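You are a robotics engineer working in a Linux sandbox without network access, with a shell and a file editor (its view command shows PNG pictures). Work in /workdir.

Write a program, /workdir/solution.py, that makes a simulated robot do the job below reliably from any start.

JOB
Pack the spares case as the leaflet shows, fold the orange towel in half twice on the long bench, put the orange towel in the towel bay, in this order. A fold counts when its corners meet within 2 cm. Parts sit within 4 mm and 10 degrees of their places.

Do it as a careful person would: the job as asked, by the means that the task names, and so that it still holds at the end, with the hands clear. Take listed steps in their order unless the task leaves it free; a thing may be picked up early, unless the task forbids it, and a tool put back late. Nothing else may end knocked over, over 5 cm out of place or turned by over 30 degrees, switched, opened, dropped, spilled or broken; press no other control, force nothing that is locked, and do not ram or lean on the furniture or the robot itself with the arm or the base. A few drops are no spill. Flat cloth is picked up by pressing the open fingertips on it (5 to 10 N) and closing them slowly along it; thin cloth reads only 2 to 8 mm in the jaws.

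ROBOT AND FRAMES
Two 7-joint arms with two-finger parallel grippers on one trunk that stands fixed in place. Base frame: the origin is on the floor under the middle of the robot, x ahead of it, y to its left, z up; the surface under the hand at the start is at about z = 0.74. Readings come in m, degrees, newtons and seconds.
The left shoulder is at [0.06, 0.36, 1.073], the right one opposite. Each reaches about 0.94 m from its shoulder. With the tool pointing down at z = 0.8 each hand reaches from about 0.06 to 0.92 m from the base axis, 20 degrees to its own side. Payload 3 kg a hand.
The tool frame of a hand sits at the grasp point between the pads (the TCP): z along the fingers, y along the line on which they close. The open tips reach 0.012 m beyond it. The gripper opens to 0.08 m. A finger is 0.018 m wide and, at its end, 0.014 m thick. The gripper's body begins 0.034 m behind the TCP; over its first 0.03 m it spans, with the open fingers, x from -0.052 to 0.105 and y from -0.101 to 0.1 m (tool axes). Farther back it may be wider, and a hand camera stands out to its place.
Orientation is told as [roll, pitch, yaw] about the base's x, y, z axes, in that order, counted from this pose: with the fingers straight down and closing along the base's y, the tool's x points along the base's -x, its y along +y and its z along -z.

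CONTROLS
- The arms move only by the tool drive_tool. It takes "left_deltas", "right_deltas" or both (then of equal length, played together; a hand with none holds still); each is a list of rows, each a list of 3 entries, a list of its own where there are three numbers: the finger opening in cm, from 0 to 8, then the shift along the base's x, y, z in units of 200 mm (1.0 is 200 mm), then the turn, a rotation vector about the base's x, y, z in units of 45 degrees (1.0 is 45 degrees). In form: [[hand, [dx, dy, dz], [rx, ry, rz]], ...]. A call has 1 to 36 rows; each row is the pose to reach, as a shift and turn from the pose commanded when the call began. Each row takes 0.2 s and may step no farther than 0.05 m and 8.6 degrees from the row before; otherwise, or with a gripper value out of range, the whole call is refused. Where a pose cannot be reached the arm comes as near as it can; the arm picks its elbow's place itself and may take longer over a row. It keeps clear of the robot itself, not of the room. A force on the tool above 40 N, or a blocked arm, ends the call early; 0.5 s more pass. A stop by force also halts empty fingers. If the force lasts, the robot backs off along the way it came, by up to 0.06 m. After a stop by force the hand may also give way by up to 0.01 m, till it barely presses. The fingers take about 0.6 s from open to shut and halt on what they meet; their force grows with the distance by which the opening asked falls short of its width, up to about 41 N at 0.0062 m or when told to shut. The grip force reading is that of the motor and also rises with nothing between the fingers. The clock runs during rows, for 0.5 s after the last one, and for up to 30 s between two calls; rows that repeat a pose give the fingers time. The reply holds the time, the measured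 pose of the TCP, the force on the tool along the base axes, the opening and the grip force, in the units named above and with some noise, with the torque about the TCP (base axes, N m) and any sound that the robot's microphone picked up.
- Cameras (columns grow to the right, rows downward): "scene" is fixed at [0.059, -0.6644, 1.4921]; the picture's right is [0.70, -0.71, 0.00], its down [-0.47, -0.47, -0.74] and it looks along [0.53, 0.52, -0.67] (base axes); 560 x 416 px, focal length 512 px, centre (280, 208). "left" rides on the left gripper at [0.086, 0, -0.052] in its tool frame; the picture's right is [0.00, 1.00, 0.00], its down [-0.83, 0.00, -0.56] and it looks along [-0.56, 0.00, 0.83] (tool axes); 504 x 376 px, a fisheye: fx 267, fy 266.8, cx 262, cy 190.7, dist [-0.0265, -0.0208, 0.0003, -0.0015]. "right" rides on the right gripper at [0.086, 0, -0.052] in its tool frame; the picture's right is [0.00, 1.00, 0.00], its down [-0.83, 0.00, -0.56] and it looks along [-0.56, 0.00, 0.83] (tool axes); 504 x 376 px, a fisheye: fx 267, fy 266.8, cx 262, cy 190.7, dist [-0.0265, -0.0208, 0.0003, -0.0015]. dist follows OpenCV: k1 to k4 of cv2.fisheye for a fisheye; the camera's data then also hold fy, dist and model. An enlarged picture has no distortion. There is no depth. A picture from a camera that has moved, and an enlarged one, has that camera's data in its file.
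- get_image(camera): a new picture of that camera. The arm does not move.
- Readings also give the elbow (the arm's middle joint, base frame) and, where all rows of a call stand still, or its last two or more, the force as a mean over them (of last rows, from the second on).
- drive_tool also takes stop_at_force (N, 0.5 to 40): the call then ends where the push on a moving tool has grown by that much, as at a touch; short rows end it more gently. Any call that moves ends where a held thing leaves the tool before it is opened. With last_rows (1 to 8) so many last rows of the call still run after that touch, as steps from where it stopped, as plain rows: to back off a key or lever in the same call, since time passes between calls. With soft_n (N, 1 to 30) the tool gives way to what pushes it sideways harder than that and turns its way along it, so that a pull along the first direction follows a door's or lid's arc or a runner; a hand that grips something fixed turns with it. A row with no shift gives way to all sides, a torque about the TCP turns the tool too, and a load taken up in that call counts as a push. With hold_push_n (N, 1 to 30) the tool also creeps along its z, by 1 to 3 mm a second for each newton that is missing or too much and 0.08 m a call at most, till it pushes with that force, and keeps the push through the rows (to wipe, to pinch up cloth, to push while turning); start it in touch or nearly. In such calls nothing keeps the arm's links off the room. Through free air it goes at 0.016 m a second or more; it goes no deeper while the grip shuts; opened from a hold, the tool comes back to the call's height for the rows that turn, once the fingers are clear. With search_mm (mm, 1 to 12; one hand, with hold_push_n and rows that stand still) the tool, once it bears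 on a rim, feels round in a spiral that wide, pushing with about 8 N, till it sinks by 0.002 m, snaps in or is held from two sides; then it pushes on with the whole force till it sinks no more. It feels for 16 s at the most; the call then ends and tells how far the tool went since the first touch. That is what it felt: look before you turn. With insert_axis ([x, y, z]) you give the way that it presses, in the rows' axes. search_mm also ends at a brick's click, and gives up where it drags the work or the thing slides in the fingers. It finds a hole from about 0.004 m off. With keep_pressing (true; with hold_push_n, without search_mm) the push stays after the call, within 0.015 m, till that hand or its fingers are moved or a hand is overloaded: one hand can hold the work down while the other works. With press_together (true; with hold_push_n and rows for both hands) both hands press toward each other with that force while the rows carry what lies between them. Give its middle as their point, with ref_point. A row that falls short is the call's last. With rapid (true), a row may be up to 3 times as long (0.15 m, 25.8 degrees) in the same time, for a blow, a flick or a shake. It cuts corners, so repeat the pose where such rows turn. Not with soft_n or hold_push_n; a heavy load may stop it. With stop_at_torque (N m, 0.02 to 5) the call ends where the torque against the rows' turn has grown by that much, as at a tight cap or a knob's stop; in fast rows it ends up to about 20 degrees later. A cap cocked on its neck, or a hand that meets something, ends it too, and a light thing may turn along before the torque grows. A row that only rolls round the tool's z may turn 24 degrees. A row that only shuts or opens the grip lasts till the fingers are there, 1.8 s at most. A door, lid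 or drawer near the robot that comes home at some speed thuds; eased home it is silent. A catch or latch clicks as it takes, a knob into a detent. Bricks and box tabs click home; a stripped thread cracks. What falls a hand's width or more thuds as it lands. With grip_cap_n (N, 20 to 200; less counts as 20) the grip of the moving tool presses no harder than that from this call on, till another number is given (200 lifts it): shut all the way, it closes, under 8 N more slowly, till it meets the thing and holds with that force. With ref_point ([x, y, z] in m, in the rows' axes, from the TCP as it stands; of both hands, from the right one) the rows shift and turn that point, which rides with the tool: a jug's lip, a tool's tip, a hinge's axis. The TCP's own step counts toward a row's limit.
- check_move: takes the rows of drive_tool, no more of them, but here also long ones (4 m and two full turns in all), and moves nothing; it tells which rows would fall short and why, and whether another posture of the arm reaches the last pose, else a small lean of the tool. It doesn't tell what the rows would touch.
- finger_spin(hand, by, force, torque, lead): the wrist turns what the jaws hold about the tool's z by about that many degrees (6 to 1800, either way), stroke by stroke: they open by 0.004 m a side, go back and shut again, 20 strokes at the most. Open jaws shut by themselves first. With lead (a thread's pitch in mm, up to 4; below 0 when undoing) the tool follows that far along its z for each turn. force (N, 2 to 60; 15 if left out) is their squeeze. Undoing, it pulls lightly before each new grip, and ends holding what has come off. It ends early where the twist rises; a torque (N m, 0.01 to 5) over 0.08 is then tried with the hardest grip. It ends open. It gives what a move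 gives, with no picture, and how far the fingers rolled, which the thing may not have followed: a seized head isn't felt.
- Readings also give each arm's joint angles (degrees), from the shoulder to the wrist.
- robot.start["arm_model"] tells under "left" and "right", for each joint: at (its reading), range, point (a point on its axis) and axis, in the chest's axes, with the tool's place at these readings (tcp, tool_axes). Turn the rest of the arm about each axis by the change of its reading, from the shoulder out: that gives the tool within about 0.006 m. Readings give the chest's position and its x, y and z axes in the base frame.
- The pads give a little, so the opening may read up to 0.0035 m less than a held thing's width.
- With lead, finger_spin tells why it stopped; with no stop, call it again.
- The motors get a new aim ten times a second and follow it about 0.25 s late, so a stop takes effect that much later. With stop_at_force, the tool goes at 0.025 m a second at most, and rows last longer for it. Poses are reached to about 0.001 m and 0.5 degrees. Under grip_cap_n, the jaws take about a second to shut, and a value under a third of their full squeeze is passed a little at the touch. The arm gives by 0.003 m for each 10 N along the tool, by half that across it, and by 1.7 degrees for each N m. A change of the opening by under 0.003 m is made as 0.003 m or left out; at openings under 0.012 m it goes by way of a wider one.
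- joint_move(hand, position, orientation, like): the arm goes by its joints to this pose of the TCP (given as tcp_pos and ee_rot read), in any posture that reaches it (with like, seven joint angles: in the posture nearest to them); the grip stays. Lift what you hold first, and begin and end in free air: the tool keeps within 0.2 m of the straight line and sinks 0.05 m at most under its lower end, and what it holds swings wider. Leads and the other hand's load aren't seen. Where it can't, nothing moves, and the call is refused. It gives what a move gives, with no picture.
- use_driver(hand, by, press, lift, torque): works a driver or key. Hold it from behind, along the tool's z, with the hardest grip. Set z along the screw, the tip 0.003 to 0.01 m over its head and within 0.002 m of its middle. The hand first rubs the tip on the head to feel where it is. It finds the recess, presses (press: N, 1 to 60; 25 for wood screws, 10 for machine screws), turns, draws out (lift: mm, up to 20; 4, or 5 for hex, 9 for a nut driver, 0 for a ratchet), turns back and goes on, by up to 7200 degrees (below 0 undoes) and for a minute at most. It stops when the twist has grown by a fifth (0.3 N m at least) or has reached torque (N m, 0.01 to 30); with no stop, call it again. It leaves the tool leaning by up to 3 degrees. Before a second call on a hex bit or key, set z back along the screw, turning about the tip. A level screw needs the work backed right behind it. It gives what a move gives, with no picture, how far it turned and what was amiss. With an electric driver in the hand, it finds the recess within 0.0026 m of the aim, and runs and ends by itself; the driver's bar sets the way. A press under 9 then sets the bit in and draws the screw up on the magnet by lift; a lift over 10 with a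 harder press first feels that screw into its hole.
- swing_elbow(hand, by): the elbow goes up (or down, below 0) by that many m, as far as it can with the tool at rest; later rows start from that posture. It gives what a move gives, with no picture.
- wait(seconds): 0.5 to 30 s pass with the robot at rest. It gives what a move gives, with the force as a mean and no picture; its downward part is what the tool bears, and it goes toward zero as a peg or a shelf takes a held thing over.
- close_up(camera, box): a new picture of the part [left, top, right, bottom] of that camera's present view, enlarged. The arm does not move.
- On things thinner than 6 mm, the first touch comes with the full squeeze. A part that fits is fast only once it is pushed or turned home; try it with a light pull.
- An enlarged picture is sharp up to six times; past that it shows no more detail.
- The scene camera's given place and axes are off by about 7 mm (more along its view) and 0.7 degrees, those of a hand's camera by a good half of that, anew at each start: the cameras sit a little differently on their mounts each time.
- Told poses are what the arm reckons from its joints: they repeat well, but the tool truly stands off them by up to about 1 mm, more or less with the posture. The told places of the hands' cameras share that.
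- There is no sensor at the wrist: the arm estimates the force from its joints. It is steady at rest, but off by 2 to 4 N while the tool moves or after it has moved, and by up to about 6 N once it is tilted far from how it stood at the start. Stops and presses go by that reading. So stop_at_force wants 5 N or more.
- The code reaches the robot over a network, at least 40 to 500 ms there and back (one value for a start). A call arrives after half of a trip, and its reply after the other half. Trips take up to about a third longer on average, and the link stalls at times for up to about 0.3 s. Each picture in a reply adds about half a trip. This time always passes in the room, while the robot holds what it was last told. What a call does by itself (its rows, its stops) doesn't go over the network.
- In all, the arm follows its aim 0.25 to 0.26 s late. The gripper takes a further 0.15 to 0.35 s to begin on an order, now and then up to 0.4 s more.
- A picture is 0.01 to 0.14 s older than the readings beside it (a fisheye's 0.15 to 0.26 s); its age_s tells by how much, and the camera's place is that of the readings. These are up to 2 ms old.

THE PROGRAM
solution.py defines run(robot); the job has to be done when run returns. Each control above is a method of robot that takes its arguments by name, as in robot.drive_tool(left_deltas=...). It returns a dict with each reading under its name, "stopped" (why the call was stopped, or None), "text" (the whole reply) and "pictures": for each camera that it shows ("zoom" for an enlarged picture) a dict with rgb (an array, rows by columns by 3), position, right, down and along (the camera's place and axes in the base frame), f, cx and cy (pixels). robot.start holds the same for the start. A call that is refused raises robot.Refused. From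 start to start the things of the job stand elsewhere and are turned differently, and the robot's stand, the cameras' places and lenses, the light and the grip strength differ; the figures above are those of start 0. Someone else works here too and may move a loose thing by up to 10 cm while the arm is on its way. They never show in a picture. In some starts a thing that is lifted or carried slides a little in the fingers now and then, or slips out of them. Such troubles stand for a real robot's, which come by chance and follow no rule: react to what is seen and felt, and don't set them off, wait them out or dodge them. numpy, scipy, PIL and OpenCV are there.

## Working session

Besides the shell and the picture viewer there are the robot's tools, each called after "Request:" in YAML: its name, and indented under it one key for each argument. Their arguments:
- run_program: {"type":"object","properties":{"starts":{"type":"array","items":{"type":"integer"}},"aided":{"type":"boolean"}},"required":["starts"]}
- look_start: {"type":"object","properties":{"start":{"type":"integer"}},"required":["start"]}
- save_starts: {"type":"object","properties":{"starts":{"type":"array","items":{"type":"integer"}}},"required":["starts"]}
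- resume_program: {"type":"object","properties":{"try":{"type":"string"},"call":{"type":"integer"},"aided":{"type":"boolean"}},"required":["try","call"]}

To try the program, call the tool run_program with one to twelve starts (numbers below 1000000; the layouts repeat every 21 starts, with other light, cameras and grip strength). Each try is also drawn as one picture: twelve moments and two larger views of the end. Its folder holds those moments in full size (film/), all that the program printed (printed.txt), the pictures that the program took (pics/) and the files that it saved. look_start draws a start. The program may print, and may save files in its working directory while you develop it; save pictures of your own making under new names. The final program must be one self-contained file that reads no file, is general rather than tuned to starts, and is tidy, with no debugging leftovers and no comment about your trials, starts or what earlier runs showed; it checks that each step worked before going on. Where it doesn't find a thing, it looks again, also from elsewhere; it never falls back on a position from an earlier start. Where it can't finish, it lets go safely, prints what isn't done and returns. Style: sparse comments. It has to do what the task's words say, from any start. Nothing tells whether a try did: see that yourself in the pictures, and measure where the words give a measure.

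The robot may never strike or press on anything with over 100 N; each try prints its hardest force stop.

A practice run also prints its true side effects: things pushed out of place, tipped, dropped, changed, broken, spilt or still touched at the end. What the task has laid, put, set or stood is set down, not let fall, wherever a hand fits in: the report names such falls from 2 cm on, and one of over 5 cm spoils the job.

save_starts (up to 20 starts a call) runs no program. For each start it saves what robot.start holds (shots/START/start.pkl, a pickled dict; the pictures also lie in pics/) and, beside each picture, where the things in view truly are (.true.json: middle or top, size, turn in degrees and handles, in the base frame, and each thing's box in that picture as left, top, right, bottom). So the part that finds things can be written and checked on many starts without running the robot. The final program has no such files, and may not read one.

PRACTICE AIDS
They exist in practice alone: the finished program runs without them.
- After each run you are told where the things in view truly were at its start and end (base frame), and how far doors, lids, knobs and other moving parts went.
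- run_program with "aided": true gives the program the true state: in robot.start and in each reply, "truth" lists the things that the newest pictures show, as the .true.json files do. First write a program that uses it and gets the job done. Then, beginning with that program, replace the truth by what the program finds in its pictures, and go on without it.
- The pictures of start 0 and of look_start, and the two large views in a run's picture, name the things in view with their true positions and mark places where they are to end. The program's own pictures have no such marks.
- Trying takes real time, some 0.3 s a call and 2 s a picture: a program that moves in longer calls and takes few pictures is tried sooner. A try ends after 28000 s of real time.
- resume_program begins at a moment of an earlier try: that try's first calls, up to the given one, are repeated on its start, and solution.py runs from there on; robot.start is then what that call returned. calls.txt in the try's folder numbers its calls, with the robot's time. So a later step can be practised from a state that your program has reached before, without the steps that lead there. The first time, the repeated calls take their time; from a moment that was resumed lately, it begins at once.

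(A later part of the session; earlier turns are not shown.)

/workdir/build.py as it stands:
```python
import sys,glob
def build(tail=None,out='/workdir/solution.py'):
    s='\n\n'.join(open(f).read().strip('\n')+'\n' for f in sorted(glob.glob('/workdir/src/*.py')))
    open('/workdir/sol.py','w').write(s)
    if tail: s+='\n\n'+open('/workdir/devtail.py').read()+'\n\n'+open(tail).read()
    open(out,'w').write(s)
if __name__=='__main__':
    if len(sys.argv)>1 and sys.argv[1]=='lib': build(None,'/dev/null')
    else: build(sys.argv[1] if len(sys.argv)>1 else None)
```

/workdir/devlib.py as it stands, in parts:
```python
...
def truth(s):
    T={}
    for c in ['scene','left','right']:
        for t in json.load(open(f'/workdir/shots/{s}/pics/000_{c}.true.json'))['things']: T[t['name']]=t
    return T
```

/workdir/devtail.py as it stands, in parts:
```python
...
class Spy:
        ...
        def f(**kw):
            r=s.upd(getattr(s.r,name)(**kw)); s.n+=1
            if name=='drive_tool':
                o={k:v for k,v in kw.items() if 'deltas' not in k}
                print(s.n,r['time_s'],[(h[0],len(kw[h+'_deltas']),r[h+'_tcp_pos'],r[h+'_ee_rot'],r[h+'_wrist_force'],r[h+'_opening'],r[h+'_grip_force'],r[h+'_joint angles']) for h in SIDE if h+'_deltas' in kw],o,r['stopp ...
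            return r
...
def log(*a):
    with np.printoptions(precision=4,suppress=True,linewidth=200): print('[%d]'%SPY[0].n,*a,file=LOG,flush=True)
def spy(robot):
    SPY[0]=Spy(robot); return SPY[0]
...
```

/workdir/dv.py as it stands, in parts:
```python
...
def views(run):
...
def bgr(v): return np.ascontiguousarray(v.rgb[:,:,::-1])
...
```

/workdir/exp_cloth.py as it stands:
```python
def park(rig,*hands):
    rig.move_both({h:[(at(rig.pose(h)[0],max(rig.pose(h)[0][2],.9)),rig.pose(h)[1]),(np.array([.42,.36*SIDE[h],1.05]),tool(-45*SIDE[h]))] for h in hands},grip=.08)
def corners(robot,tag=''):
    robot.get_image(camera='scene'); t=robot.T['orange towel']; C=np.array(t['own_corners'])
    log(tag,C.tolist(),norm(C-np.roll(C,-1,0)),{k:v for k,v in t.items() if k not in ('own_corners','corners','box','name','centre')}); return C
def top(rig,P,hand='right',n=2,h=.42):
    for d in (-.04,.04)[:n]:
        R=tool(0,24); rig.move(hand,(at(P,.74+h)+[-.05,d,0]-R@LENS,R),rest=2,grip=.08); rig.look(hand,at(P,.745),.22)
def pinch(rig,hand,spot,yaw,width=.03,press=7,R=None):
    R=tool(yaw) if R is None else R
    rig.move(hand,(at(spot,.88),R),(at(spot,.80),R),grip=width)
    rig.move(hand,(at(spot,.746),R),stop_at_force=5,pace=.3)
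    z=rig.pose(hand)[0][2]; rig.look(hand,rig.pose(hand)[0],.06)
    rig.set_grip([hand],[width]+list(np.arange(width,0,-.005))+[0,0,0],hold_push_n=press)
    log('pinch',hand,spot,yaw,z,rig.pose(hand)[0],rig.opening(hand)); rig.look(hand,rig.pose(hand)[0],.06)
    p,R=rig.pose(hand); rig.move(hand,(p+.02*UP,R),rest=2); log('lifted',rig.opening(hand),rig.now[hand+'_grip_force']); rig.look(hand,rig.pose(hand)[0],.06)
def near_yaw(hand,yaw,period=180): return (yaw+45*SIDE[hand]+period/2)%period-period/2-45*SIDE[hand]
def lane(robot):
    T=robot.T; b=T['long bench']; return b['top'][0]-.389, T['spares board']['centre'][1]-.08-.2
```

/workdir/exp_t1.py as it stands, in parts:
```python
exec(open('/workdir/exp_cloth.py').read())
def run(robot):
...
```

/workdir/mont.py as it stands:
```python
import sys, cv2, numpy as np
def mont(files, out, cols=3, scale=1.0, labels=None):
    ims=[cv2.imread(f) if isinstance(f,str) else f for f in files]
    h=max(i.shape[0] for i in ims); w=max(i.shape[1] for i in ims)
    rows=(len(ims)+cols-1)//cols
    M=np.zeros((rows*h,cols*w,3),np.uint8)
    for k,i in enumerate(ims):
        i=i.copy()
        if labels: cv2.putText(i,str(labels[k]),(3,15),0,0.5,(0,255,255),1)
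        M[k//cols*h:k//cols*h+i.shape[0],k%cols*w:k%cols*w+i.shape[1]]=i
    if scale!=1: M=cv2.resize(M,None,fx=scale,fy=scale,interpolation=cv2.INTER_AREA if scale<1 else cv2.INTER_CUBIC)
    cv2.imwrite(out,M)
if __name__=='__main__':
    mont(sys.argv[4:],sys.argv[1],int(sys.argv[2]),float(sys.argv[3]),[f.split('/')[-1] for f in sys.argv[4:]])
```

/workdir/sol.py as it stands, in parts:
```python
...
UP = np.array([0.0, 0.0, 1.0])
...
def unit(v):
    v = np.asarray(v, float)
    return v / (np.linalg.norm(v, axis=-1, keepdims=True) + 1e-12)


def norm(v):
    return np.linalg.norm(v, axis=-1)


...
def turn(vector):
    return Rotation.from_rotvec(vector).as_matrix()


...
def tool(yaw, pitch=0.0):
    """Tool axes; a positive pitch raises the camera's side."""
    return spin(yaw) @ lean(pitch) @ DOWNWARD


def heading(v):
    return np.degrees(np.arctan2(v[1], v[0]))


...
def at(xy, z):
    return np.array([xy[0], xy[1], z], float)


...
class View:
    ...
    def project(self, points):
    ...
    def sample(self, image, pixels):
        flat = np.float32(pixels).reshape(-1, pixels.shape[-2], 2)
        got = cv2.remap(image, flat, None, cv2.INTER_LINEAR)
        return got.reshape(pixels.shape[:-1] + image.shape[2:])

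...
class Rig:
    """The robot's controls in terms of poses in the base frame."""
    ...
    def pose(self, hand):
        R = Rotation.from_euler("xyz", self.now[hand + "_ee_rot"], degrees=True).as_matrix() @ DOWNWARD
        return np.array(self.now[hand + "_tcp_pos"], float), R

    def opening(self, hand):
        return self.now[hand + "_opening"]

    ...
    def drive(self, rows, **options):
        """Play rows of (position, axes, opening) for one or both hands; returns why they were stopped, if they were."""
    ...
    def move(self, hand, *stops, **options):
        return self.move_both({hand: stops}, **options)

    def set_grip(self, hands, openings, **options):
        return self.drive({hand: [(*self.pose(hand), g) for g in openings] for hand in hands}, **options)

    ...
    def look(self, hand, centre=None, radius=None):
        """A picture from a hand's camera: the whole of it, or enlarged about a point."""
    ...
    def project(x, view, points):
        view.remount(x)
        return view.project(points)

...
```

View /workdir/tmp/m.png

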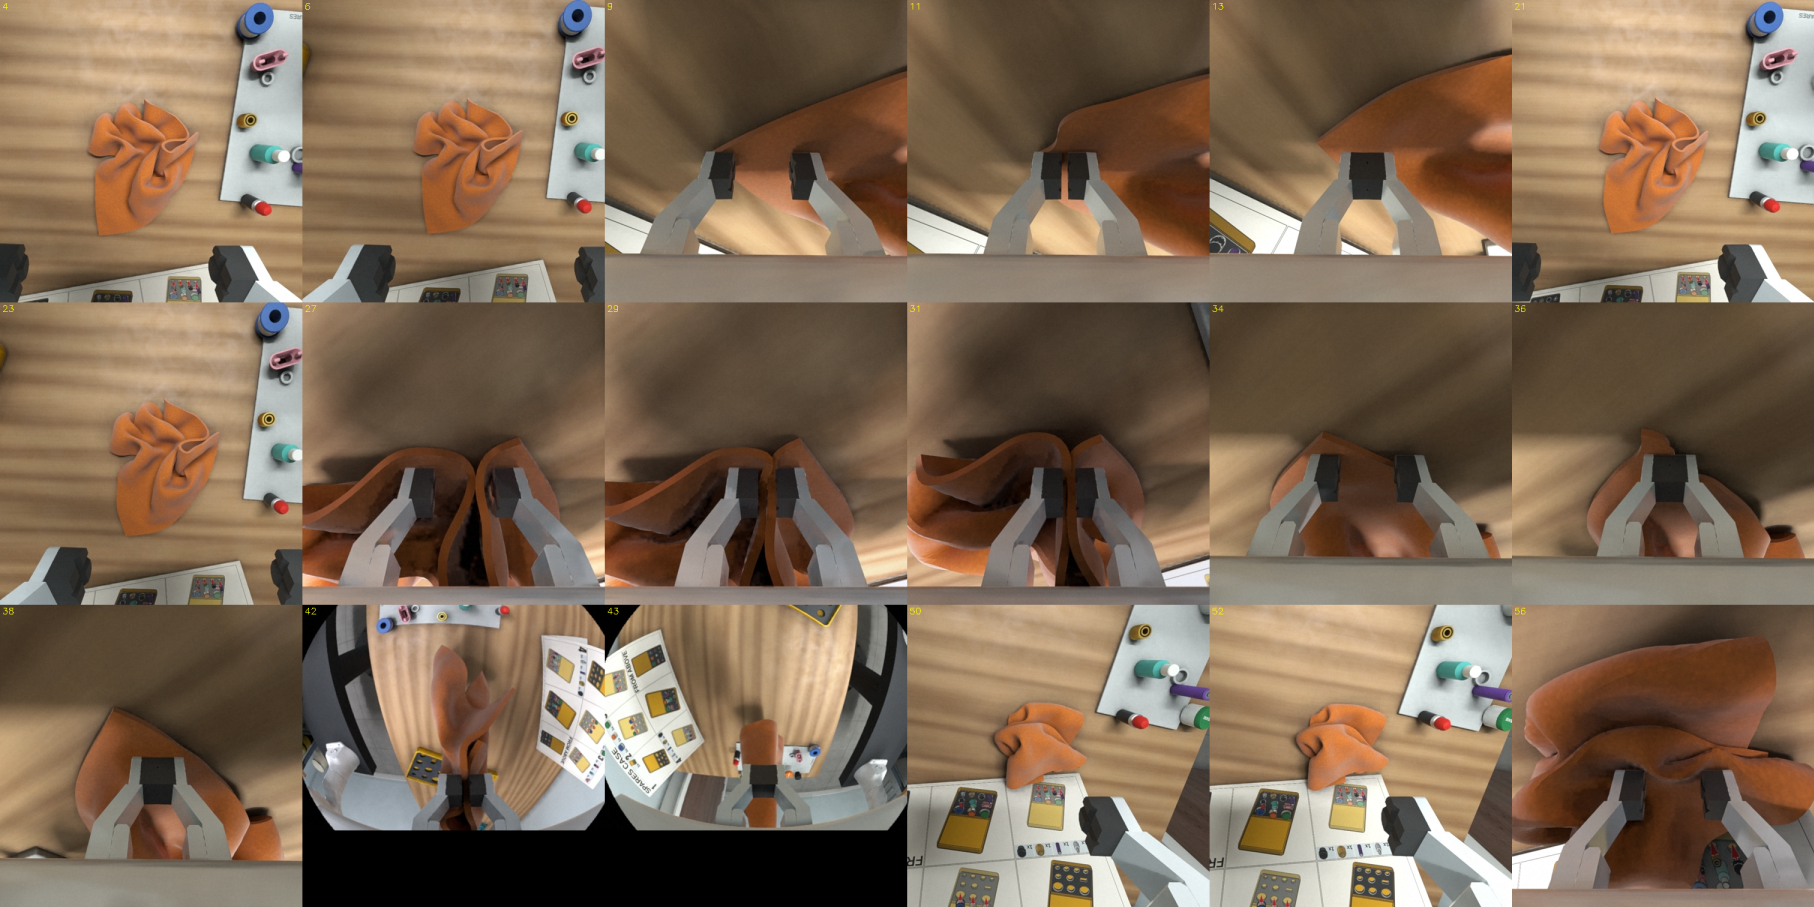

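```bash
cd /workdir && python3 - <<'EOF'
import re
for s in (7,9):
    for l in open(f'runs/011_start{s}/drive.txt'):
        n=int(l.split()[0])
        if n in (16,17,32,33,40,44,61,62,69): print(s,re.sub(r', \[[-\d., ]{30,}\]\)',')',l.strip())[:520])
EOF
```

```text
7 16 26.5 [('r', 19, [0.7317, -0.0575, 1.1785], [-0.2, -0.3, 89.9], [-1.7, 1.9, 0.8], 0.0, 21.2)] {}  ['right hand out of reach, approached as far as the arm can: row 3 (row 3: the arm is stretched; short by 0.006 m and 0.0 degrees)']
7 17 27.7 [('r', 2, [0.7314, -0.0572, 1.1781], [-0.1, -0.2, 89.9], [-1.2, 2.0, 0.1], 0.0299, 0.1)] {}
7 32 54.2 [('r', 14, [0.7494, -0.0791, 0.8004], [0.0, 0.2, 139.5], [-3.0, -0.4, -0.7], 0.0296, 0.1)] {}
7 33 56.9 [('r', 4, [0.7487, -0.0805, 0.7565], [0.1, -0.3, 139.4], [-2.6, -0.3, 2.0], 0.0296, 0.0)] {'stop_at_force': 5} stopped in row 4 (right hand): the force on the tool changed by as much as was asked; the commanded pose now lies on the row's line, as far along as the tool got
7 40 65.4 [('l', 11, [0.6102, 0.0473, 1.1002], [0.1, -0.2, -89.9], [-0.5, 0.5, -0.7], 0.0048, 27.3), ('r', 11, [0.61, -0.161, 1.1003], [-0.4, 0.0, 89.9], [-2.7, 1.8, -1.4], 0.0, 21.0)] {}
7 44 67.4 [('l', 17, [0.7717, 0.0483, 1.0709], [-0.1, 0.0, -90.2], [1.8, 0.2, -0.8], 0.0048, 26.6), ('r', 17, [0.7804, -0.1612, 1.0705], [0.1, -0.3, 90.1], [-2.7, 1.6, -1.3], 0.0, 21.3)] {}  ['left hand out of reach, approached as far as the arm can: row 4 (row 4: the arm is stretched; short by 0.009 m and 0.0 degrees)']
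7 61 97.6 [('r', 17, [0.6953, -0.078, 0.9308], [0.2, 0.2, 128.9], [-3.6, 3.9, 0.7], 0.0303, 0.1)] {}  ['right hand out of reach, approached as far as the arm can: row 11 (row 11: the arm would meet the other arm; short by 0.021 m and 4.0 degrees)']
7 62 98.4 [('r', 18, [0.695, -0.0789, 0.9312], [0.0, 0.0, 128.8], [-4.0, 3.7, 0.7], 0.0303, 0.0)] {'stop_at_force': 5}  ['right hand out of reach, approached as far as the arm can: row 1 (row 1: the arm would meet the other arm; short by 0.014 m and 2.0 degrees)']
7 69 105.3 [('l', 14, [0.7345, 0.0379, 0.9707], [0.3, 0.2, -30.2], [0.9, 1.6, -1.3], 0.0068, 8.4), ('r', 14, [0.6744, -0.0799, 1.0859], [0.0, 0.1, 119.5], [-2.2, -1.2, -0.5], 0.0, 21.2)] {}  ['left hand out of reach, approached as far as the arm can: row 3 (row 3: the arm would meet the other arm; short by 0.023 m and 7.0 degrees)', 'right hand out of reach, approached as far as the arm can: row 3 (row 3: the arm would meet the other arm; short by 0.005 m and 2.0 degrees)']
9 16 25.8 [('r', 19, [0.6904, 0.0202, 1.1769], [0.0, 0.1, 90.0], [1.3, -0.9, -1.4], 0.0027, 32.7)] {}  ['right hand out of reach, approached as far as the arm can: row 4 (row 4: the arm is stretched; short by 0.041 m and 0.0 degrees)']
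9 17 27.4 [('r', 2, [0.6904, 0.0201, 1.1772], [0.0, 0.1, 90.0], [1.2, -0.8, -0.9], 0.0297, 0.0)] {}
9 32 58.1 [('r', 17, [0.7164, -0.0059, 0.8831], [0.0, -0.1, 161.9], [0.8, -2.4, -0.7], 0.03, 0.0)] {}  ['right hand out of reach, approached as far as the arm can: row 15 (row 15: the arm would meet the other arm; short by 0.011 m and 3.0 degrees)']
9 33 60.3 [('r', 10, [0.7178, -0.0051, 0.8702], [-0.1, 0.0, 161.8], [0.4, -1.0, 0.0], 0.03, 0.0)] {'stop_at_force': 5}  ['right hand out of reach, approached as far as the arm can: row 2 (row 2: the arm would meet the other arm; short by 0.014 m and 0.0 degrees)']
9 40 69.5 [('l', 14, [0.5591, 0.0946, 1.0995], [0.2, -0.3, -90.3], [0.0, -0.7, -0.2], 0.003, 32.6), ('r', 14, [0.5605, -0.0546, 1.0999], [0.2, 0.2, 90.1], [-0.7, -0.8, 0.3], 0.0, 24.9)] {}
9 44 74.8 [('l', 17, [0.3898, 0.0956, 0.7654], [0.1, 0.3, -90.1], [-0.3, 0.8, 1.4], 0.003, 33.6), ('r', 17, [0.3899, -0.0551, 0.7653], [0.0, 0.0, 90.1], [1.3, -2.3, -0.5], 0.0, 25.2)] {}
9 61 109.8 [('r', 13, [0.4074, 0.0302, 0.9028], [0.0, 0.0, 10.1], [0.2, -0.5, -0.9], 0.0302, 0.1)] {}  ['right hand out of reach, approached as far as the arm can: row 10 (row 10: the arm would meet the other arm; short by 0.02 m and 2.0 degrees)']
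9 62 110.8 [('r', 12, [0.4073, 0.0299, 0.9008], [0.1, -0.1, 10.1], [0.3, -0.3, -2.0], 0.0302, 0.2)] {'stop_at_force': 5}  ['right hand out of reach, approached as far as the arm can: row 1 (row 1: the arm would meet the other arm; short by 0.012 m and 0.0 degrees)']
9 69 122.3 [('l', 15, [0.5607, 0.1284, 1.1], [0.3, 0.0, -90.3], [-1.2, -0.4, -0.2], 0.0062, 9.9), ('r', 15, [0.5603, -0.0882, 1.0999], [0.0, 0.0, 89.9], [-0.8, -1.6, -0.6], 0.0, 25.7)] {}
```

```bash
cd /workdir
python3 - <<'EOF'
s=open('/workdir/exp_cloth.py').read()
s=s.replace("width=.03,press=7,R=None):","width=.05,press=7,R=None,pics=False):")
s=s.replace("z=rig.pose(hand)[0][2]; rig.look(hand,rig.pose(hand)[0],.06)","z=rig.pose(hand)[0][2]; pics and rig.look(hand,rig.pose(hand)[0],.06)")
s=s.replace("rig.opening(hand)); rig.look(hand,rig.pose(hand)[0],.06)","rig.opening(hand))")
s=s.replace("rig.now[hand+'_grip_force']); rig.look(hand,rig.pose(hand)[0],.06)","rig.now[hand+'_grip_force']); pics and rig.look(hand,rig.pose(hand)[0],.06); return rig.opening(hand)>.001")
s+='''
def out(R,deg): return turn(np.radians([0,-deg,0]))@R
'''
open('/workdir/exp_cloth.py','w').write(s)
EOF
cat > exp_t2.py <<'EOF'
exec(open('/workdir/exp_cloth.py').read())
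def run(robot):
    robot=spy(robot); rig=Rig(robot); x0,y0=lane(robot)
    park(rig,'left','right'); C=corners(robot,'start'); P=np.array(robot.T['orange towel']['centre']); top(rig,P,n=1)
    k=np.argmax(norm(C-P)[:]-3*C[:,2])
    for mode in ('lead','lead','trail','side','ridge','ridge'):
        d=unit((P-C[k])*[1,1,0])
        yaw=near_yaw('right',heading(d)+(0 if mode=='ridge' else 90))
        if not pinch(rig,'right',C[k]+.045*d,yaw,.045): park(rig,'right'); continue
        p,R0=rig.pose('right')
        y=yaw-heading(d)+{'lead':0,'trail':180,'side':90,'ridge':0}[mode]; y=near_yaw('right',y,360); R=tool(y)
        rig.move('right',(at(p,.9),R0),(at([x0+.25,y0],1.13),out(R,10)),rest=4); corners(robot,'hang '+mode); rig.look('right')
        rig.move('right',(at([x0+.41,y0],1.12),out(R,22)),(at([x0+.35,y0],1.02),out(R,20)),(at([x0+.2,y0],.86),out(R,10)),(at([x0+.07,y0],.765),R),rest=2)
        rig.set_grip(['right'],[.02,.03,.045]); rig.move('right',(rig.pose('right')[0]+.1*UP,R))
        top(rig,np.array([x0+.22,y0]),n=1); t=robot.T['orange towel']; C=np.array(t['own_corners']); P=np.array(t['centre']); log('laid',C.tolist(),t['lies_open'])
EOF
python3 build.py exp_t2.py
```

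```text
(no output)
```

Request:
run_program:
  starts: [7,9,1]
  aided: true

```text
start 7: the program ran to its end; ended at 175 s after 69 calls; force stops 0; side effects: none; picture: runs/012_start7/film.png
truly, at the start (base frame, m): yellow spares case middle [0.571, -0.421, 0.755], turned -117.0 degrees; green grease pot middle [0.684, 0.308, 0.761], turned -99.0 degrees; orange seal pot middle [0.506, 0.265, 0.768], turned -94.0 degrees; blue line spool middle [0.422, 0.157, 0.761], turned 94.0 degrees; teal defog bottle middle [0.619, 0.189, 0.782], turned -141.0 degrees; marker beacon middle [0.703, 0.179, 0.779], turned -102.0 degrees; black valve stopper middle [0.46, 0.306, 0.763], turned -53.0 degrees; brass valve insert middle [0.567, 0.159, 0.76], turned -150.0 degrees; pink mouthpiece middle [0.479, 0.177, 0.767], turned -74.0 degrees; purple torch battery middle [0.644, 0.259, 0.78], turned 147.0 degrees; inflator nipple middle [0.528, 0.328, 0.761], turned -59.0 degrees; orange towel middle [0.635, -0.009, 0.758], its own corners [[0.614, -0.065, 0.743], [0.534, -0.005, 0.755], [0.586, 0.084, 0.752], [0.774, -0.081, 0.743]], 41% lying open; long bench top [0.749, -0.59, 0.74], turned -90.0 degrees; towel bay top [0.645, -0.457, 0.745], turned -117.0 degrees; spares board middle [0.556, 0.223, 0.748], turned -94.0 degrees
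truly, at the end (base frame, m): yellow spares case middle [0.571, -0.421, 0.755], turned -117.0 degrees; green grease pot middle [0.684, 0.308, 0.761], turned -99.0 degrees; orange seal pot middle [0.506, 0.265, 0.768], turned -94.0 degrees; blue line spool middle [0.422, 0.157, 0.761], turned 94.0 degrees; teal defog bottle middle [0.619, 0.189, 0.782], turned -141.0 degrees; marker beacon middle [0.703, 0.179, 0.779], turned -102.0 degrees; black valve stopper middle [0.46, 0.306, 0.763], turned -53.0 degrees; brass valve insert middle [0.567, 0.159, 0.76], turned -150.0 degrees; pink mouthpiece middle [0.479, 0.177, 0.767], turned -74.0 degrees; purple torch battery middle [0.644, 0.259, 0.78], turned 147.0 degrees; inflator nipple middle [0.528, 0.328, 0.761], turned -59.0 degrees; orange towel middle [0.565, -0.054, 0.755], its own corners [[0.611, -0.117, 0.743], [0.72, -0.013, 0.755], [0.603, -0.118, 0.746], [0.378, -0.056, 0.743]], 42% lying open; long bench top [0.749, -0.59, 0.74], turned -90.0 degrees; towel bay top [0.645, -0.457, 0.745], turned -117.0 degrees; spares board middle [0.556, 0.223, 0.748], turned -94.0 degrees; spares leaflet middle [0.961, -0.053, 0.873], turned -78.0 degrees

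start 9: the program ran to its end; ended at 108 s after 49 calls; force stops 0; side effects: none; picture: runs/012_start9/film.png
truly, at the start (base frame, m): yellow spares case middle [0.558, -0.391, 0.755], turned 151.0 degrees; green grease pot middle [0.566, 0.243, 0.764], turned -78.0 degrees; orange seal pot middle [0.381, 0.262, 0.768], turned 109.0 degrees; blue line spool middle [0.468, 0.208, 0.758], turned 162.0 degrees; teal defog bottle middle [0.602, 0.368, 0.782], turned -58.0 degrees; marker beacon middle [0.501, 0.358, 0.779], turned -4.0 degrees; black valve stopper middle [0.367, 0.369, 0.763], turned -6.0 degrees; brass valve insert middle [0.429, 0.359, 0.76], turned 31.0 degrees; pink mouthpiece middle [0.636, 0.189, 0.751], turned -3.0 degrees; purple torch battery middle [0.614, 0.323, 0.78], turned -50.0 degrees; inflator nipple middle [0.319, 0.325, 0.748], turned 18.0 degrees; orange towel middle [0.592, 0.026, 0.762], its own corners [[0.563, -0.016, 0.743], [0.512, 0.073, 0.743], [0.547, 0.085, 0.785], [0.673, -0.084, 0.743]], 29% lying open; long bench top [0.699, -0.54, 0.74], turned -90.0 degrees; towel bay top [0.519, -0.463, 0.745], turned 151.0 degrees; spares board middle [0.498, 0.3, 0.748], turned -90.0 degrees
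truly, at the end (base frame, m): yellow spares case middle [0.558, -0.391, 0.755], turned 151.0 degrees; green grease pot middle [0.566, 0.243, 0.764], turned -78.0 degrees; orange seal pot middle [0.381, 0.262, 0.768], turned 109.0 degrees; blue line spool middle [0.468, 0.208, 0.758], turned 162.0 degrees; teal defog bottle middle [0.602, 0.368, 0.782], turned -58.0 degrees; marker beacon middle [0.501, 0.358, 0.779], turned -4.0 degrees; black valve stopper middle [0.367, 0.369, 0.763], turned -6.0 degrees; brass valve insert middle [0.429, 0.359, 0.76], turned 31.0 degrees; pink mouthpiece middle [0.636, 0.189, 0.751], turned -3.0 degrees; purple torch battery middle [0.614, 0.323, 0.78], turned -50.0 degrees; inflator nipple middle [0.319, 0.325, 0.748], turned 18.0 degrees; orange towel middle [0.512, 0.008, 0.749], its own corners [[0.584, 0.054, 0.743], [0.686, -0.01, 0.749], [0.554, 0.037, 0.755], [0.341, 0.042, 0.743]], 52% lying open; long bench top [0.699, -0.54, 0.74], turned -90.0 degrees; towel bay top [0.519, -0.463, 0.745], turned 151.0 degrees; spares board middle [0.498, 0.3, 0.748], turned -90.0 degrees

start 1: the program ran to its end; ended at 186 s after 76 calls; force stops 0; side effects: none; picture: runs/012_start1/film.png
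truly, at the start (base frame, m): yellow spares case middle [0.591, -0.452, 0.755], turned -88.0 degrees; green grease pot middle [0.566, 0.153, 0.764], turned -1.0 degrees; orange seal pot middle [0.564, 0.021, 0.755], turned -2.0 degrees; blue line spool middle [0.392, 0.113, 0.759], turned -48.0 degrees; teal defog bottle middle [0.751, 0.107, 0.754], turned -92.0 degrees; marker beacon middle [0.425, 0.216, 0.779], turned -69.0 degrees; black valve stopper middle [0.691, 0.033, 0.754], turned -153.0 degrees; brass valve insert middle [0.678, 0.244, 0.751], turned 164.0 degrees; pink mouthpiece middle [0.554, 0.218, 0.767], turned 84.0 degrees; purple torch battery middle [0.697, 0.151, 0.78], turned -88.0 degrees; inflator nipple middle [0.545, 0.107, 0.769], turned -176.0 degrees; orange towel middle [0.641, -0.125, 0.761], its own corners [[0.598, -0.162, 0.743], [0.564, -0.066, 0.752], [0.622, -0.03, 0.782], [0.74, -0.242, 0.743]], 37% lying open; long bench top [0.749, -0.69, 0.74], turned -90.0 degrees; towel bay top [0.673, -0.449, 0.745], turned -88.0 degrees; spares board middle [0.555, 0.14, 0.748], turned -90.0 degrees
truly, at the end (base frame, m): yellow spares case middle [0.591, -0.452, 0.755], turned -88.0 degrees; green grease pot middle [0.566, 0.153, 0.764], turned -1.0 degrees; orange seal pot middle [0.564, 0.021, 0.755], turned -2.0 degrees; blue line spool middle [0.392, 0.113, 0.759], turned -48.0 degrees; teal defog bottle middle [0.751, 0.107, 0.754], turned -92.0 degrees; marker beacon middle [0.425, 0.216, 0.779], turned -69.0 degrees; black valve stopper middle [0.691, 0.033, 0.754], turned -153.0 degrees; brass valve insert middle [0.678, 0.244, 0.751], turned 164.0 degrees; pink mouthpiece middle [0.554, 0.218, 0.767], turned 84.0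 degrees; purple torch battery middle [0.697, 0.151, 0.78], turned -88.0 degrees; inflator nipple middle [0.545, 0.107, 0.769], turned -176.0 degrees; orange towel middle [0.476, -0.133, 0.757], its own corners [[0.501, -0.103, 0.743], [0.486, -0.06, 0.743], [0.637, -0.142, 0.755], [0.388, -0.147, 0.759]], 34% lying open; long bench top [0.749, -0.69, 0.74], turned -90.0 degrees; towel bay top [0.673, -0.449, 0.745], turned -88.0 degrees; spares board middle [0.555, 0.14, 0.748], turned -90.0 degrees
```

```bash
cd /workdir && for s in 7 9 1; do grep -E "pinch|lifted" runs/012_start$s/log.txt | awk '{print $0}' | paste - - | sed -E 's/ +/ /g' | cut -c1-150; grep -c "out of reach" runs/012_start$s/drive.txt; done; cat >> dv.py <<'EOF'
def topview(v,P=None,half=.24,size=300,marks=True):
    P=v.aim if P is None else P; g=np.linspace(half,-half,size); X,Y=np.meshgrid(P[0]+g,P[1]+g,indexing='ij')
    im=np.ascontiguousarray(v.sample(bgr(v),v.project(np.dstack([X,Y,0*X+.746]))))
    if marks and 'orange towel' in v.truth:
        for k,c in enumerate(v.truth['orange towel']['own_corners']):
            q=v.eye+(c-v.eye)*(v.eye[2]-.746)/(v.eye[2]-c[2]); cv2.circle(im,(int((P[1]+half-q[1])/2/half*size),int((P[0]+half-q[0])/2/half*size)),3,(0,255,0) if c[2]<.746 else (255,0,0),1)
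    return im
EOF
python3 -c "
from dv import *
ims=[]
for s in (7,9,1):
    V=[v for v in views(f'/workdir/runs/012_start{s}') if v.by=='top']
    ims+=[topview(v,size=260) for v in V]+[np.zeros((10,10,3),np.uint8)]*(7-len(V))
mont(ims,'tmp/m.png',7,1)
"
```

```text
[7] pinch right [ 0.734 -0.0603 0.743 ] 62.61649336123344 0.7568 [ 0.7345 -0.0594 0.7558] 0.0065	[8] lifted 0.0061 7.7
[19] pinch right [ 0.4819 -0.0638 0.743 ] 77.37416312109268 0.7569 [ 0.4831 -0.0641 0.7558] 0.0065	[20] lifted 0.0061 6.1
[31] pinch right [ 0.5503 -0.0942 0.768 ] 40.60129464500446 0.7709 [ 0.5509 -0.0934 0.7617] 0.0	[32] lifted 0.0 21.4
[36] pinch right [ 0.5503 -0.0942 0.768 ] 40.60129464500446 0.7637 [ 0.5504 -0.0942 0.7611] 0.0071	[37] lifted 0.0044 26.9
[48] pinch right [ 0.5936 -0.049 0.743 ] 8.993792398755573 0.7577 [ 0.5943 -0.0481 0.7559] 0.0058	[49] lifted 0.0054 4.1
[60] pinch right [ 0.4479 -0.0634 0.749 ] 3.2519456003638822 0.7588 [ 0.4488 -0.0643 0.7583] 0.019	[61] lifted 0.0068 4.5
0
[7] pinch right [ 0.6463 -0.0478 0.743 ] 36.366580172636304 0.7641 [ 0.6467 -0.0467 0.7616] 0.0086	[8] lifted 0.0084 19.2
[21] pinch right [0.3851 0.0332 0.743 ] 78.75451719453713 0.8874 [0.3968 0.0103 0.8351] 0.0	[22] lifted 0.0 25.8
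[27] pinch right [0.3851 0.0332 0.743 ] 78.75451719453713 0.8994 [0.3967 0.0014 0.8469] 0.0	[28] lifted 0.0 25.2
[33] pinch right [0.3851 0.0332 0.743 ] 78.75451719453713 0.8995 [ 0.3966 -0.0072 0.8538] 0.0	[34] lifted 0.0 25.1
[40] pinch right [0.3851 0.0332 0.743 ] -11.245482805462863 0.8986 [ 0.3971 -0.0159 0.851 ] 0.0	[41] lifted 0.0 23.1
[47] pinch right [0.3851 0.0332 0.743 ] -11.245482805462863 0.8984 [ 0.397 -0.0219 0.8556] 0.0	[48] lifted 0.0 25.6
23
[7] pinch right [ 0.7109 -0.2076 0.743 ] 40.23635830927378 0.7572 [ 0.7114 -0.2072 0.7556] 0.007	[8] lifted 0.0066 7.3
[19] pinch right [ 0.4926 -0.1433 0.743 ] 81.94089609712904 0.7617 [ 0.4948 -0.1431 0.7596] 0.0115	[20] lifted 0.007 11.0
[31] pinch right [ 0.5139 -0.1444 0.743 ] -41.63353933657021 0.7647 [ 0.5149 -0.1446 0.7613] 0.0063	[32] lifted 0.0046 20.6
[43] pinch right [ 0.5575 -0.1774 0.746 ] 64.16324577599846 0.7651 [ 0.5577 -0.1762 0.7609] 0.0063	[44] lifted 0.0046 20.3
[55] pinch right [ 0.4963 -0.165 0.745 ] 50.98059952476348 0.7696 [ 0.4968 -0.1647 0.7658] 0.007	[56] lifted 0.0063 8.0
[67] pinch right [ 0.545 -0.1085 0.769 ] 40.95551442581893 0.7694 [ 0.546 -0.1079 0.7681] 0.0129	[68] lifted 0.0119 16.3
0
```

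View /workdir/tmp/m.png

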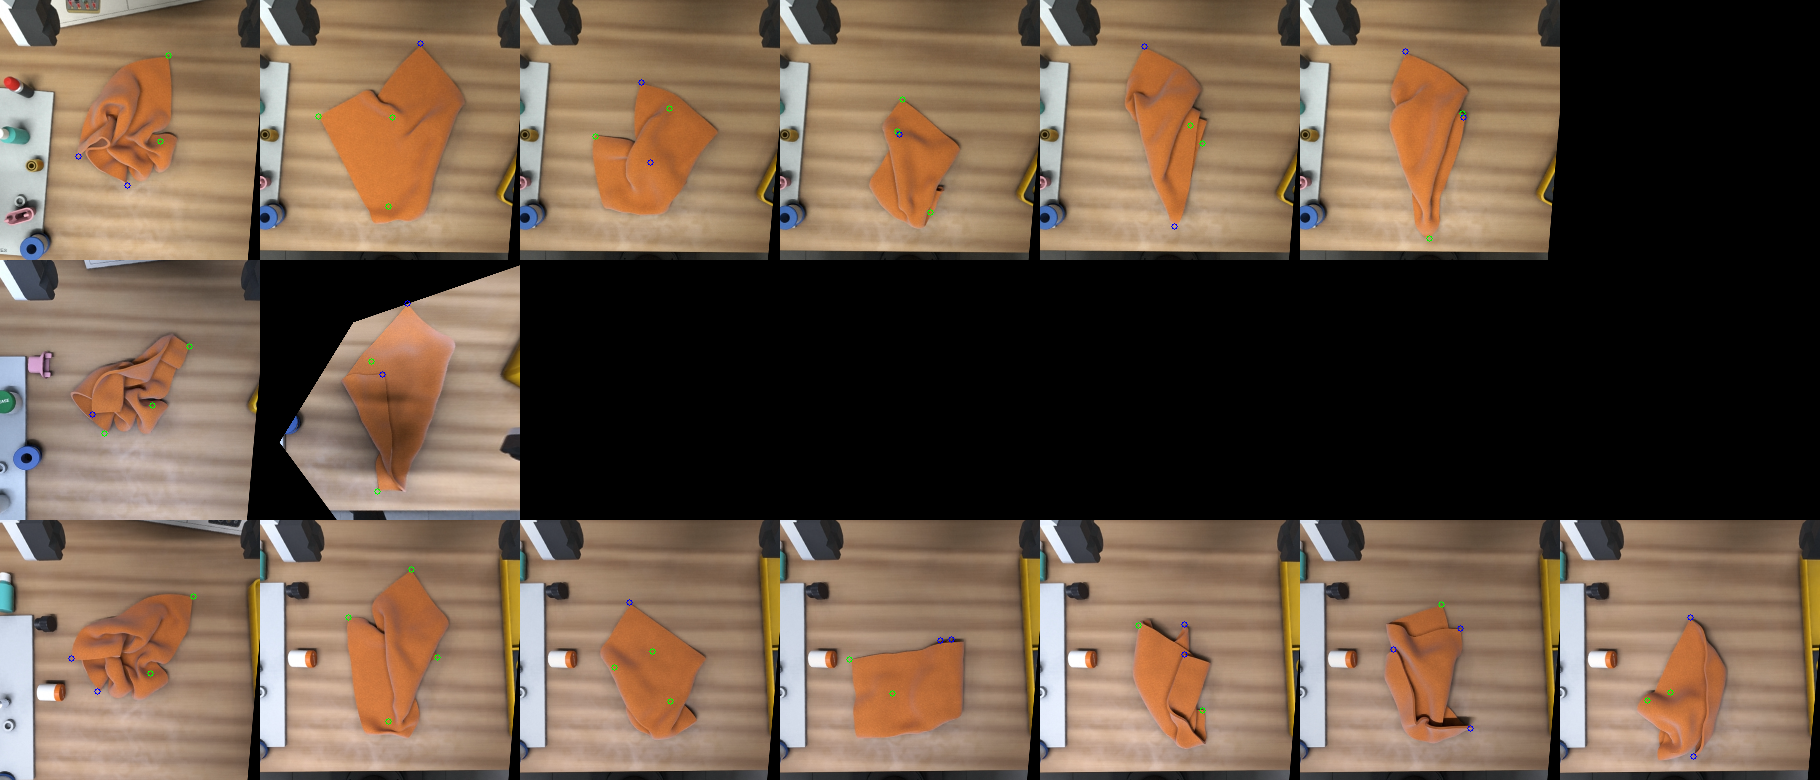

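```bash
cd /workdir && grep "out of reach" runs/012_start9/drive.txt | head -3 | cut -c1-420; for s in 7 1; do grep -E "hang|laid" runs/012_start$s/log.txt | cut -c1-135; done;  python3 -c "
from dv import *
ims=[]
for s in (7,9,1):
    ims+=[bgr(v)[:,100:420] for v in views(f'/workdir/runs/012_start{s}') if v.by!='top']
mont(ims,'tmp/m.png',6,.9)
"
```

```text
15 47.3 [('r', 36, [0.3982, 0.0152, 0.8895], [-2.7, -1.3, -119.9], [1.3, -0.7, -1.5], 0.0799, 0.0, [126.2, 98.7, -96.6, 128.1, 93.0, 103.4, 118.8])] {}  ['right hand out of reach, approached as far as the arm can: row 5 (row 5: joint 2, 7 at its end (1 is at the shoulder); short by 0.007 m and 8.0 degrees)']
18 50.3 [('r', 23, [0.3984, 0.0148, 0.8893], [-2.7, -1.3, -120.0], [1.4, -0.4, -1.3], 0.0451, 0.2, [126.1, 98.6, -96.6, 128.1, 92.9, 103.4, 118.8])] {}  ['right hand out of reach, approached as far as the arm can: row 1 (row 1: joint 2, 7 at its end (1 is at the shoulder); short by 0.001 m and 8.0 degrees)']
19 51.5 [('r', 36, [0.3993, 0.0126, 0.8884], [-2.7, -1.3, -120.0], [0.8, 0.1, -2.1], 0.0451, 0.0, [126.0, 98.6, -96.4, 128.3, 93.0, 103.3, 118.5])] {'stop_at_force': 5}  ['right hand out of reach, approached as far as the arm can: row 2 (row 2: joint 2, 7 at its end (1 is at the shoulder); short by 0.005 m and 4.0 degrees)']
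[10] hang lead [[0.67, 0.011, 0.92], [0.627, -0.059, 0.791], [0.578, -0.082, 0.9], [0.601, -0.054, 1.093]] [0.1529 0.1217 0.1964 0.1973
[16] laid [[0.605, 0.076, 0.743], [0.74, -0.113, 0.746], [0.603, -0.062, 0.743], [0.438, -0.054, 0.743]] 0.68
[22] hang lead [[0.655, 0.029, 0.969], [0.663, -0.052, 0.86], [0.613, -0.061, 0.919], [0.597, -0.073, 1.023]] [0.136  0.0779 0.1059 0.1
[28] laid [[0.569, 0.045, 0.743], [0.667, -0.041, 0.747], [0.62, -0.093, 0.745], [0.521, -0.06, 0.768]] 0.47
[39] hang side [[0.593, -0.035, 0.928], [0.535, -0.064, 0.999], [0.619, -0.036, 0.961], [0.665, -0.052, 0.916]] [0.0962 0.0964 0.0663 0
[45] laid [[0.577, -0.033, 0.743], [0.427, -0.095, 0.743], [0.572, -0.037, 0.748], [0.638, -0.042, 0.743]] 0.32
[51] hang ridge [[0.589, -0.114, 0.888], [0.688, -0.029, 0.785], [0.589, -0.1, 0.89], [0.576, -0.048, 1.095]] [0.1662 0.1608 0.2119 0.2
[57] laid [[0.556, -0.117, 0.743], [0.732, -0.01, 0.75], [0.588, -0.094, 0.743], [0.403, -0.066, 0.749]] 0.39
[63] hang ridge [[0.622, -0.124, 0.929], [0.697, 0.005, 0.844], [0.626, -0.112, 0.946], [0.562, -0.068, 1.102]] [0.1717 0.1707 0.1743 0
[69] laid [[0.611, -0.117, 0.743], [0.72, -0.013, 0.755], [0.603, -0.118, 0.746], [0.378, -0.056, 0.743]] 0.42
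[10] hang lead [[0.61, -0.055, 0.906], [0.678, -0.131, 0.809], [0.575, -0.229, 0.934], [0.593, -0.134, 1.085]] [0.1407 0.1893 0.1793 0.
[16] laid [[0.64, -0.062, 0.744], [0.73, -0.18, 0.745], [0.567, -0.228, 0.743], [0.448, -0.137, 0.743]] 0.51
[22] hang lead [[0.576, -0.097, 0.94], [0.659, -0.135, 0.885], [0.613, -0.157, 0.958], [0.57, -0.159, 1.044]] [0.1066 0.089  0.0962 0.1
[28] laid [[0.547, -0.074, 0.743], [0.667, -0.103, 0.746], [0.578, -0.145, 0.743], [0.484, -0.178, 0.743]] 0.4
[34] hang trail [[0.629, -0.17, 0.936], [0.592, -0.091, 0.987], [0.607, -0.078, 0.962], [0.622, -0.184, 0.924]] [0.101  0.0319 0.1136 0
[40] laid [[0.598, -0.216, 0.755], [0.5, -0.107, 0.743], [0.563, -0.028, 0.743], [0.598, -0.197, 0.746]] 0.41
[46] hang side [[0.613, -0.134, 0.87], [0.621, -0.098, 0.845], [0.675, -0.12, 0.993], [0.568, -0.183, 1.04]] [0.0446 0.1591 0.1328 0.18
[52] laid [[0.625, -0.167, 0.751], [0.625, -0.081, 0.744], [0.568, -0.167, 0.775], [0.468, -0.2, 0.745]] 0.3
[58] hang ridge [[0.602, -0.148, 0.812], [0.609, -0.191, 0.905], [0.651, -0.175, 1.087], [0.644, -0.089, 0.938]] [0.1027 0.1875 0.1722 
[64] laid [[0.665, -0.162, 0.743], [0.62, -0.197, 0.746], [0.441, -0.213, 0.774], [0.579, -0.079, 0.769]] 0.38
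[70] hang ridge [[0.58, -0.117, 0.998], [0.609, -0.067, 1.04], [0.716, -0.119, 0.954], [0.572, -0.149, 1.127]] [0.0714 0.1468 0.2271 0.
[76] laid [[0.501, -0.103, 0.743], [0.486, -0.06, 0.743], [0.637, -0.142, 0.755], [0.388, -0.147, 0.759]] 0.34
```

View /workdir/tmp/m.png

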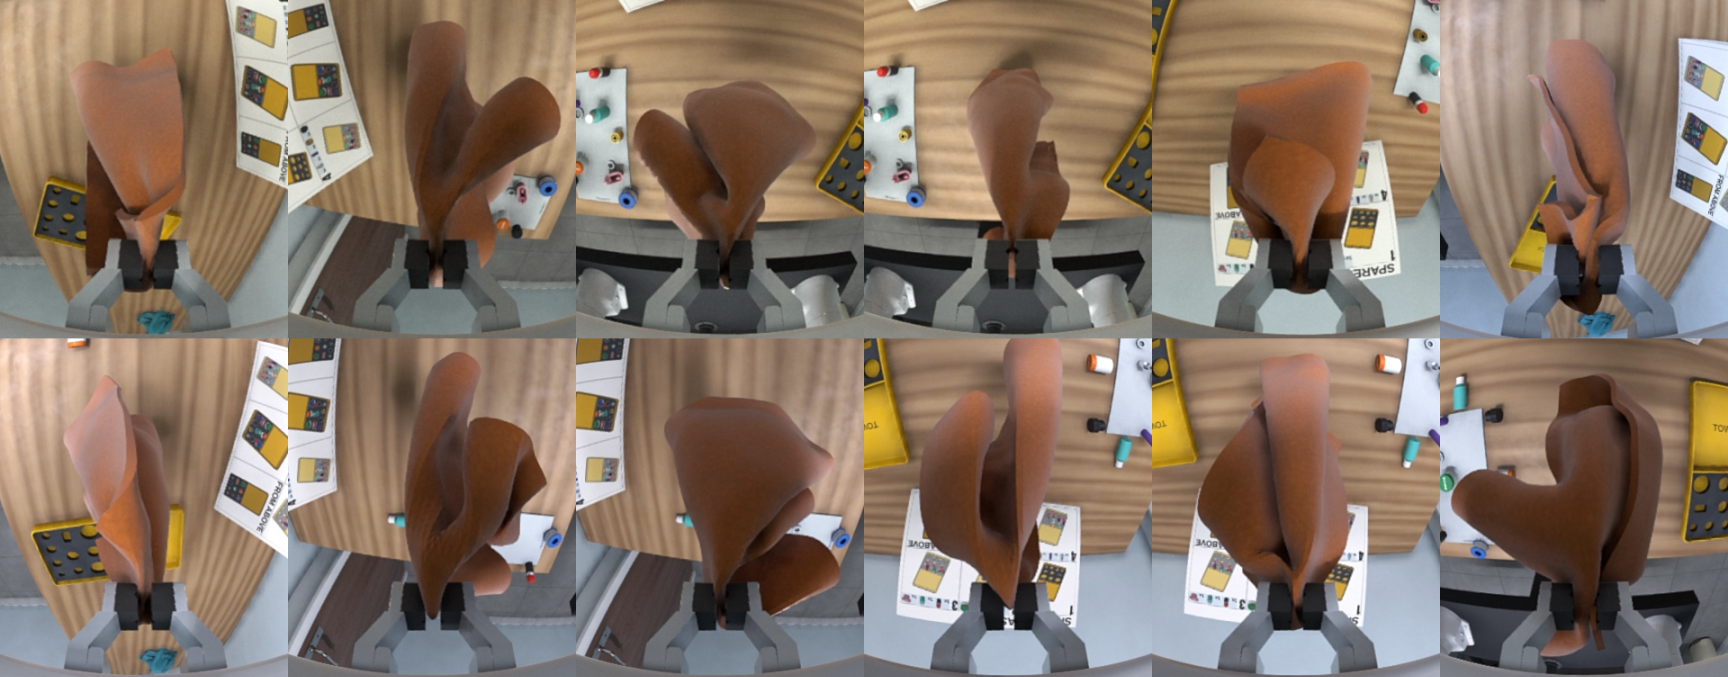

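```bash
cd /workdir && cat > tmp/st.py <<'EOF'
import sys; sys.path.insert(0,'/workdir')
from dv import *; from sol import *
V=[v for v in views('/workdir/runs/011_start9') if v.by=='top']
ims=[]
for a,b in ((V[4],V[5]),(V[6],V[7])):
    P=a.aim; n=400; g=np.linspace(.2,-.2,n); X,Y=np.meshgrid(P[0]+g,P[1]+g,indexing='ij')
    def hp(v):
        G=np.log(np.float32(v.rgb).mean(-1)+5); return cv2.GaussianBlur(G,(0,0),.7)-cv2.GaussianBlur(G,(0,0),3)
    A,B=hp(a),hp(b); Z=np.arange(.73,.8,.002); S=[]
    for z in Z:
        W=np.dstack([X,Y,0*X+z]); p,q=a.sample(A,a.project(W)),b.sample(B,b.project(W)); f=lambda i: cv2.GaussianBlur(i,(0,0),5)
        S.append(f(p*q)/np.sqrt(f(p*p)*f(q*q)+1e-12))
    S=np.array(S); H=Z[S.argmax(0)]
    ims+=[topview(a,half=.2,size=n),cv2.applyColorMap(np.uint8((H-.73)/.05*255*(H<.78)),cv2.COLORMAP_JET),cv2.cvtColor(np.uint8(S.max(0).clip(0,1)*255),8)]
V=[v for v in views('/workdir/runs/012_start7') if v.by=='top']; V2=[v for v in views('/workdir/runs/012_start1') if v.by=='top']
ims+=[topview(v,half=.2,size=400,marks=False) for v in (V[1],V[2],V[4],V2[1],V2[2],V2[4])]
mont(ims,'tmp/m.png',3,1.2) if 0 else mont(ims[:3]+ims[6:7]+ims[3:6]+ims[7:],'tmp/m.png',4,1.1)
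EOF
python3 tmp/st.py
```

```text
(no output)
```

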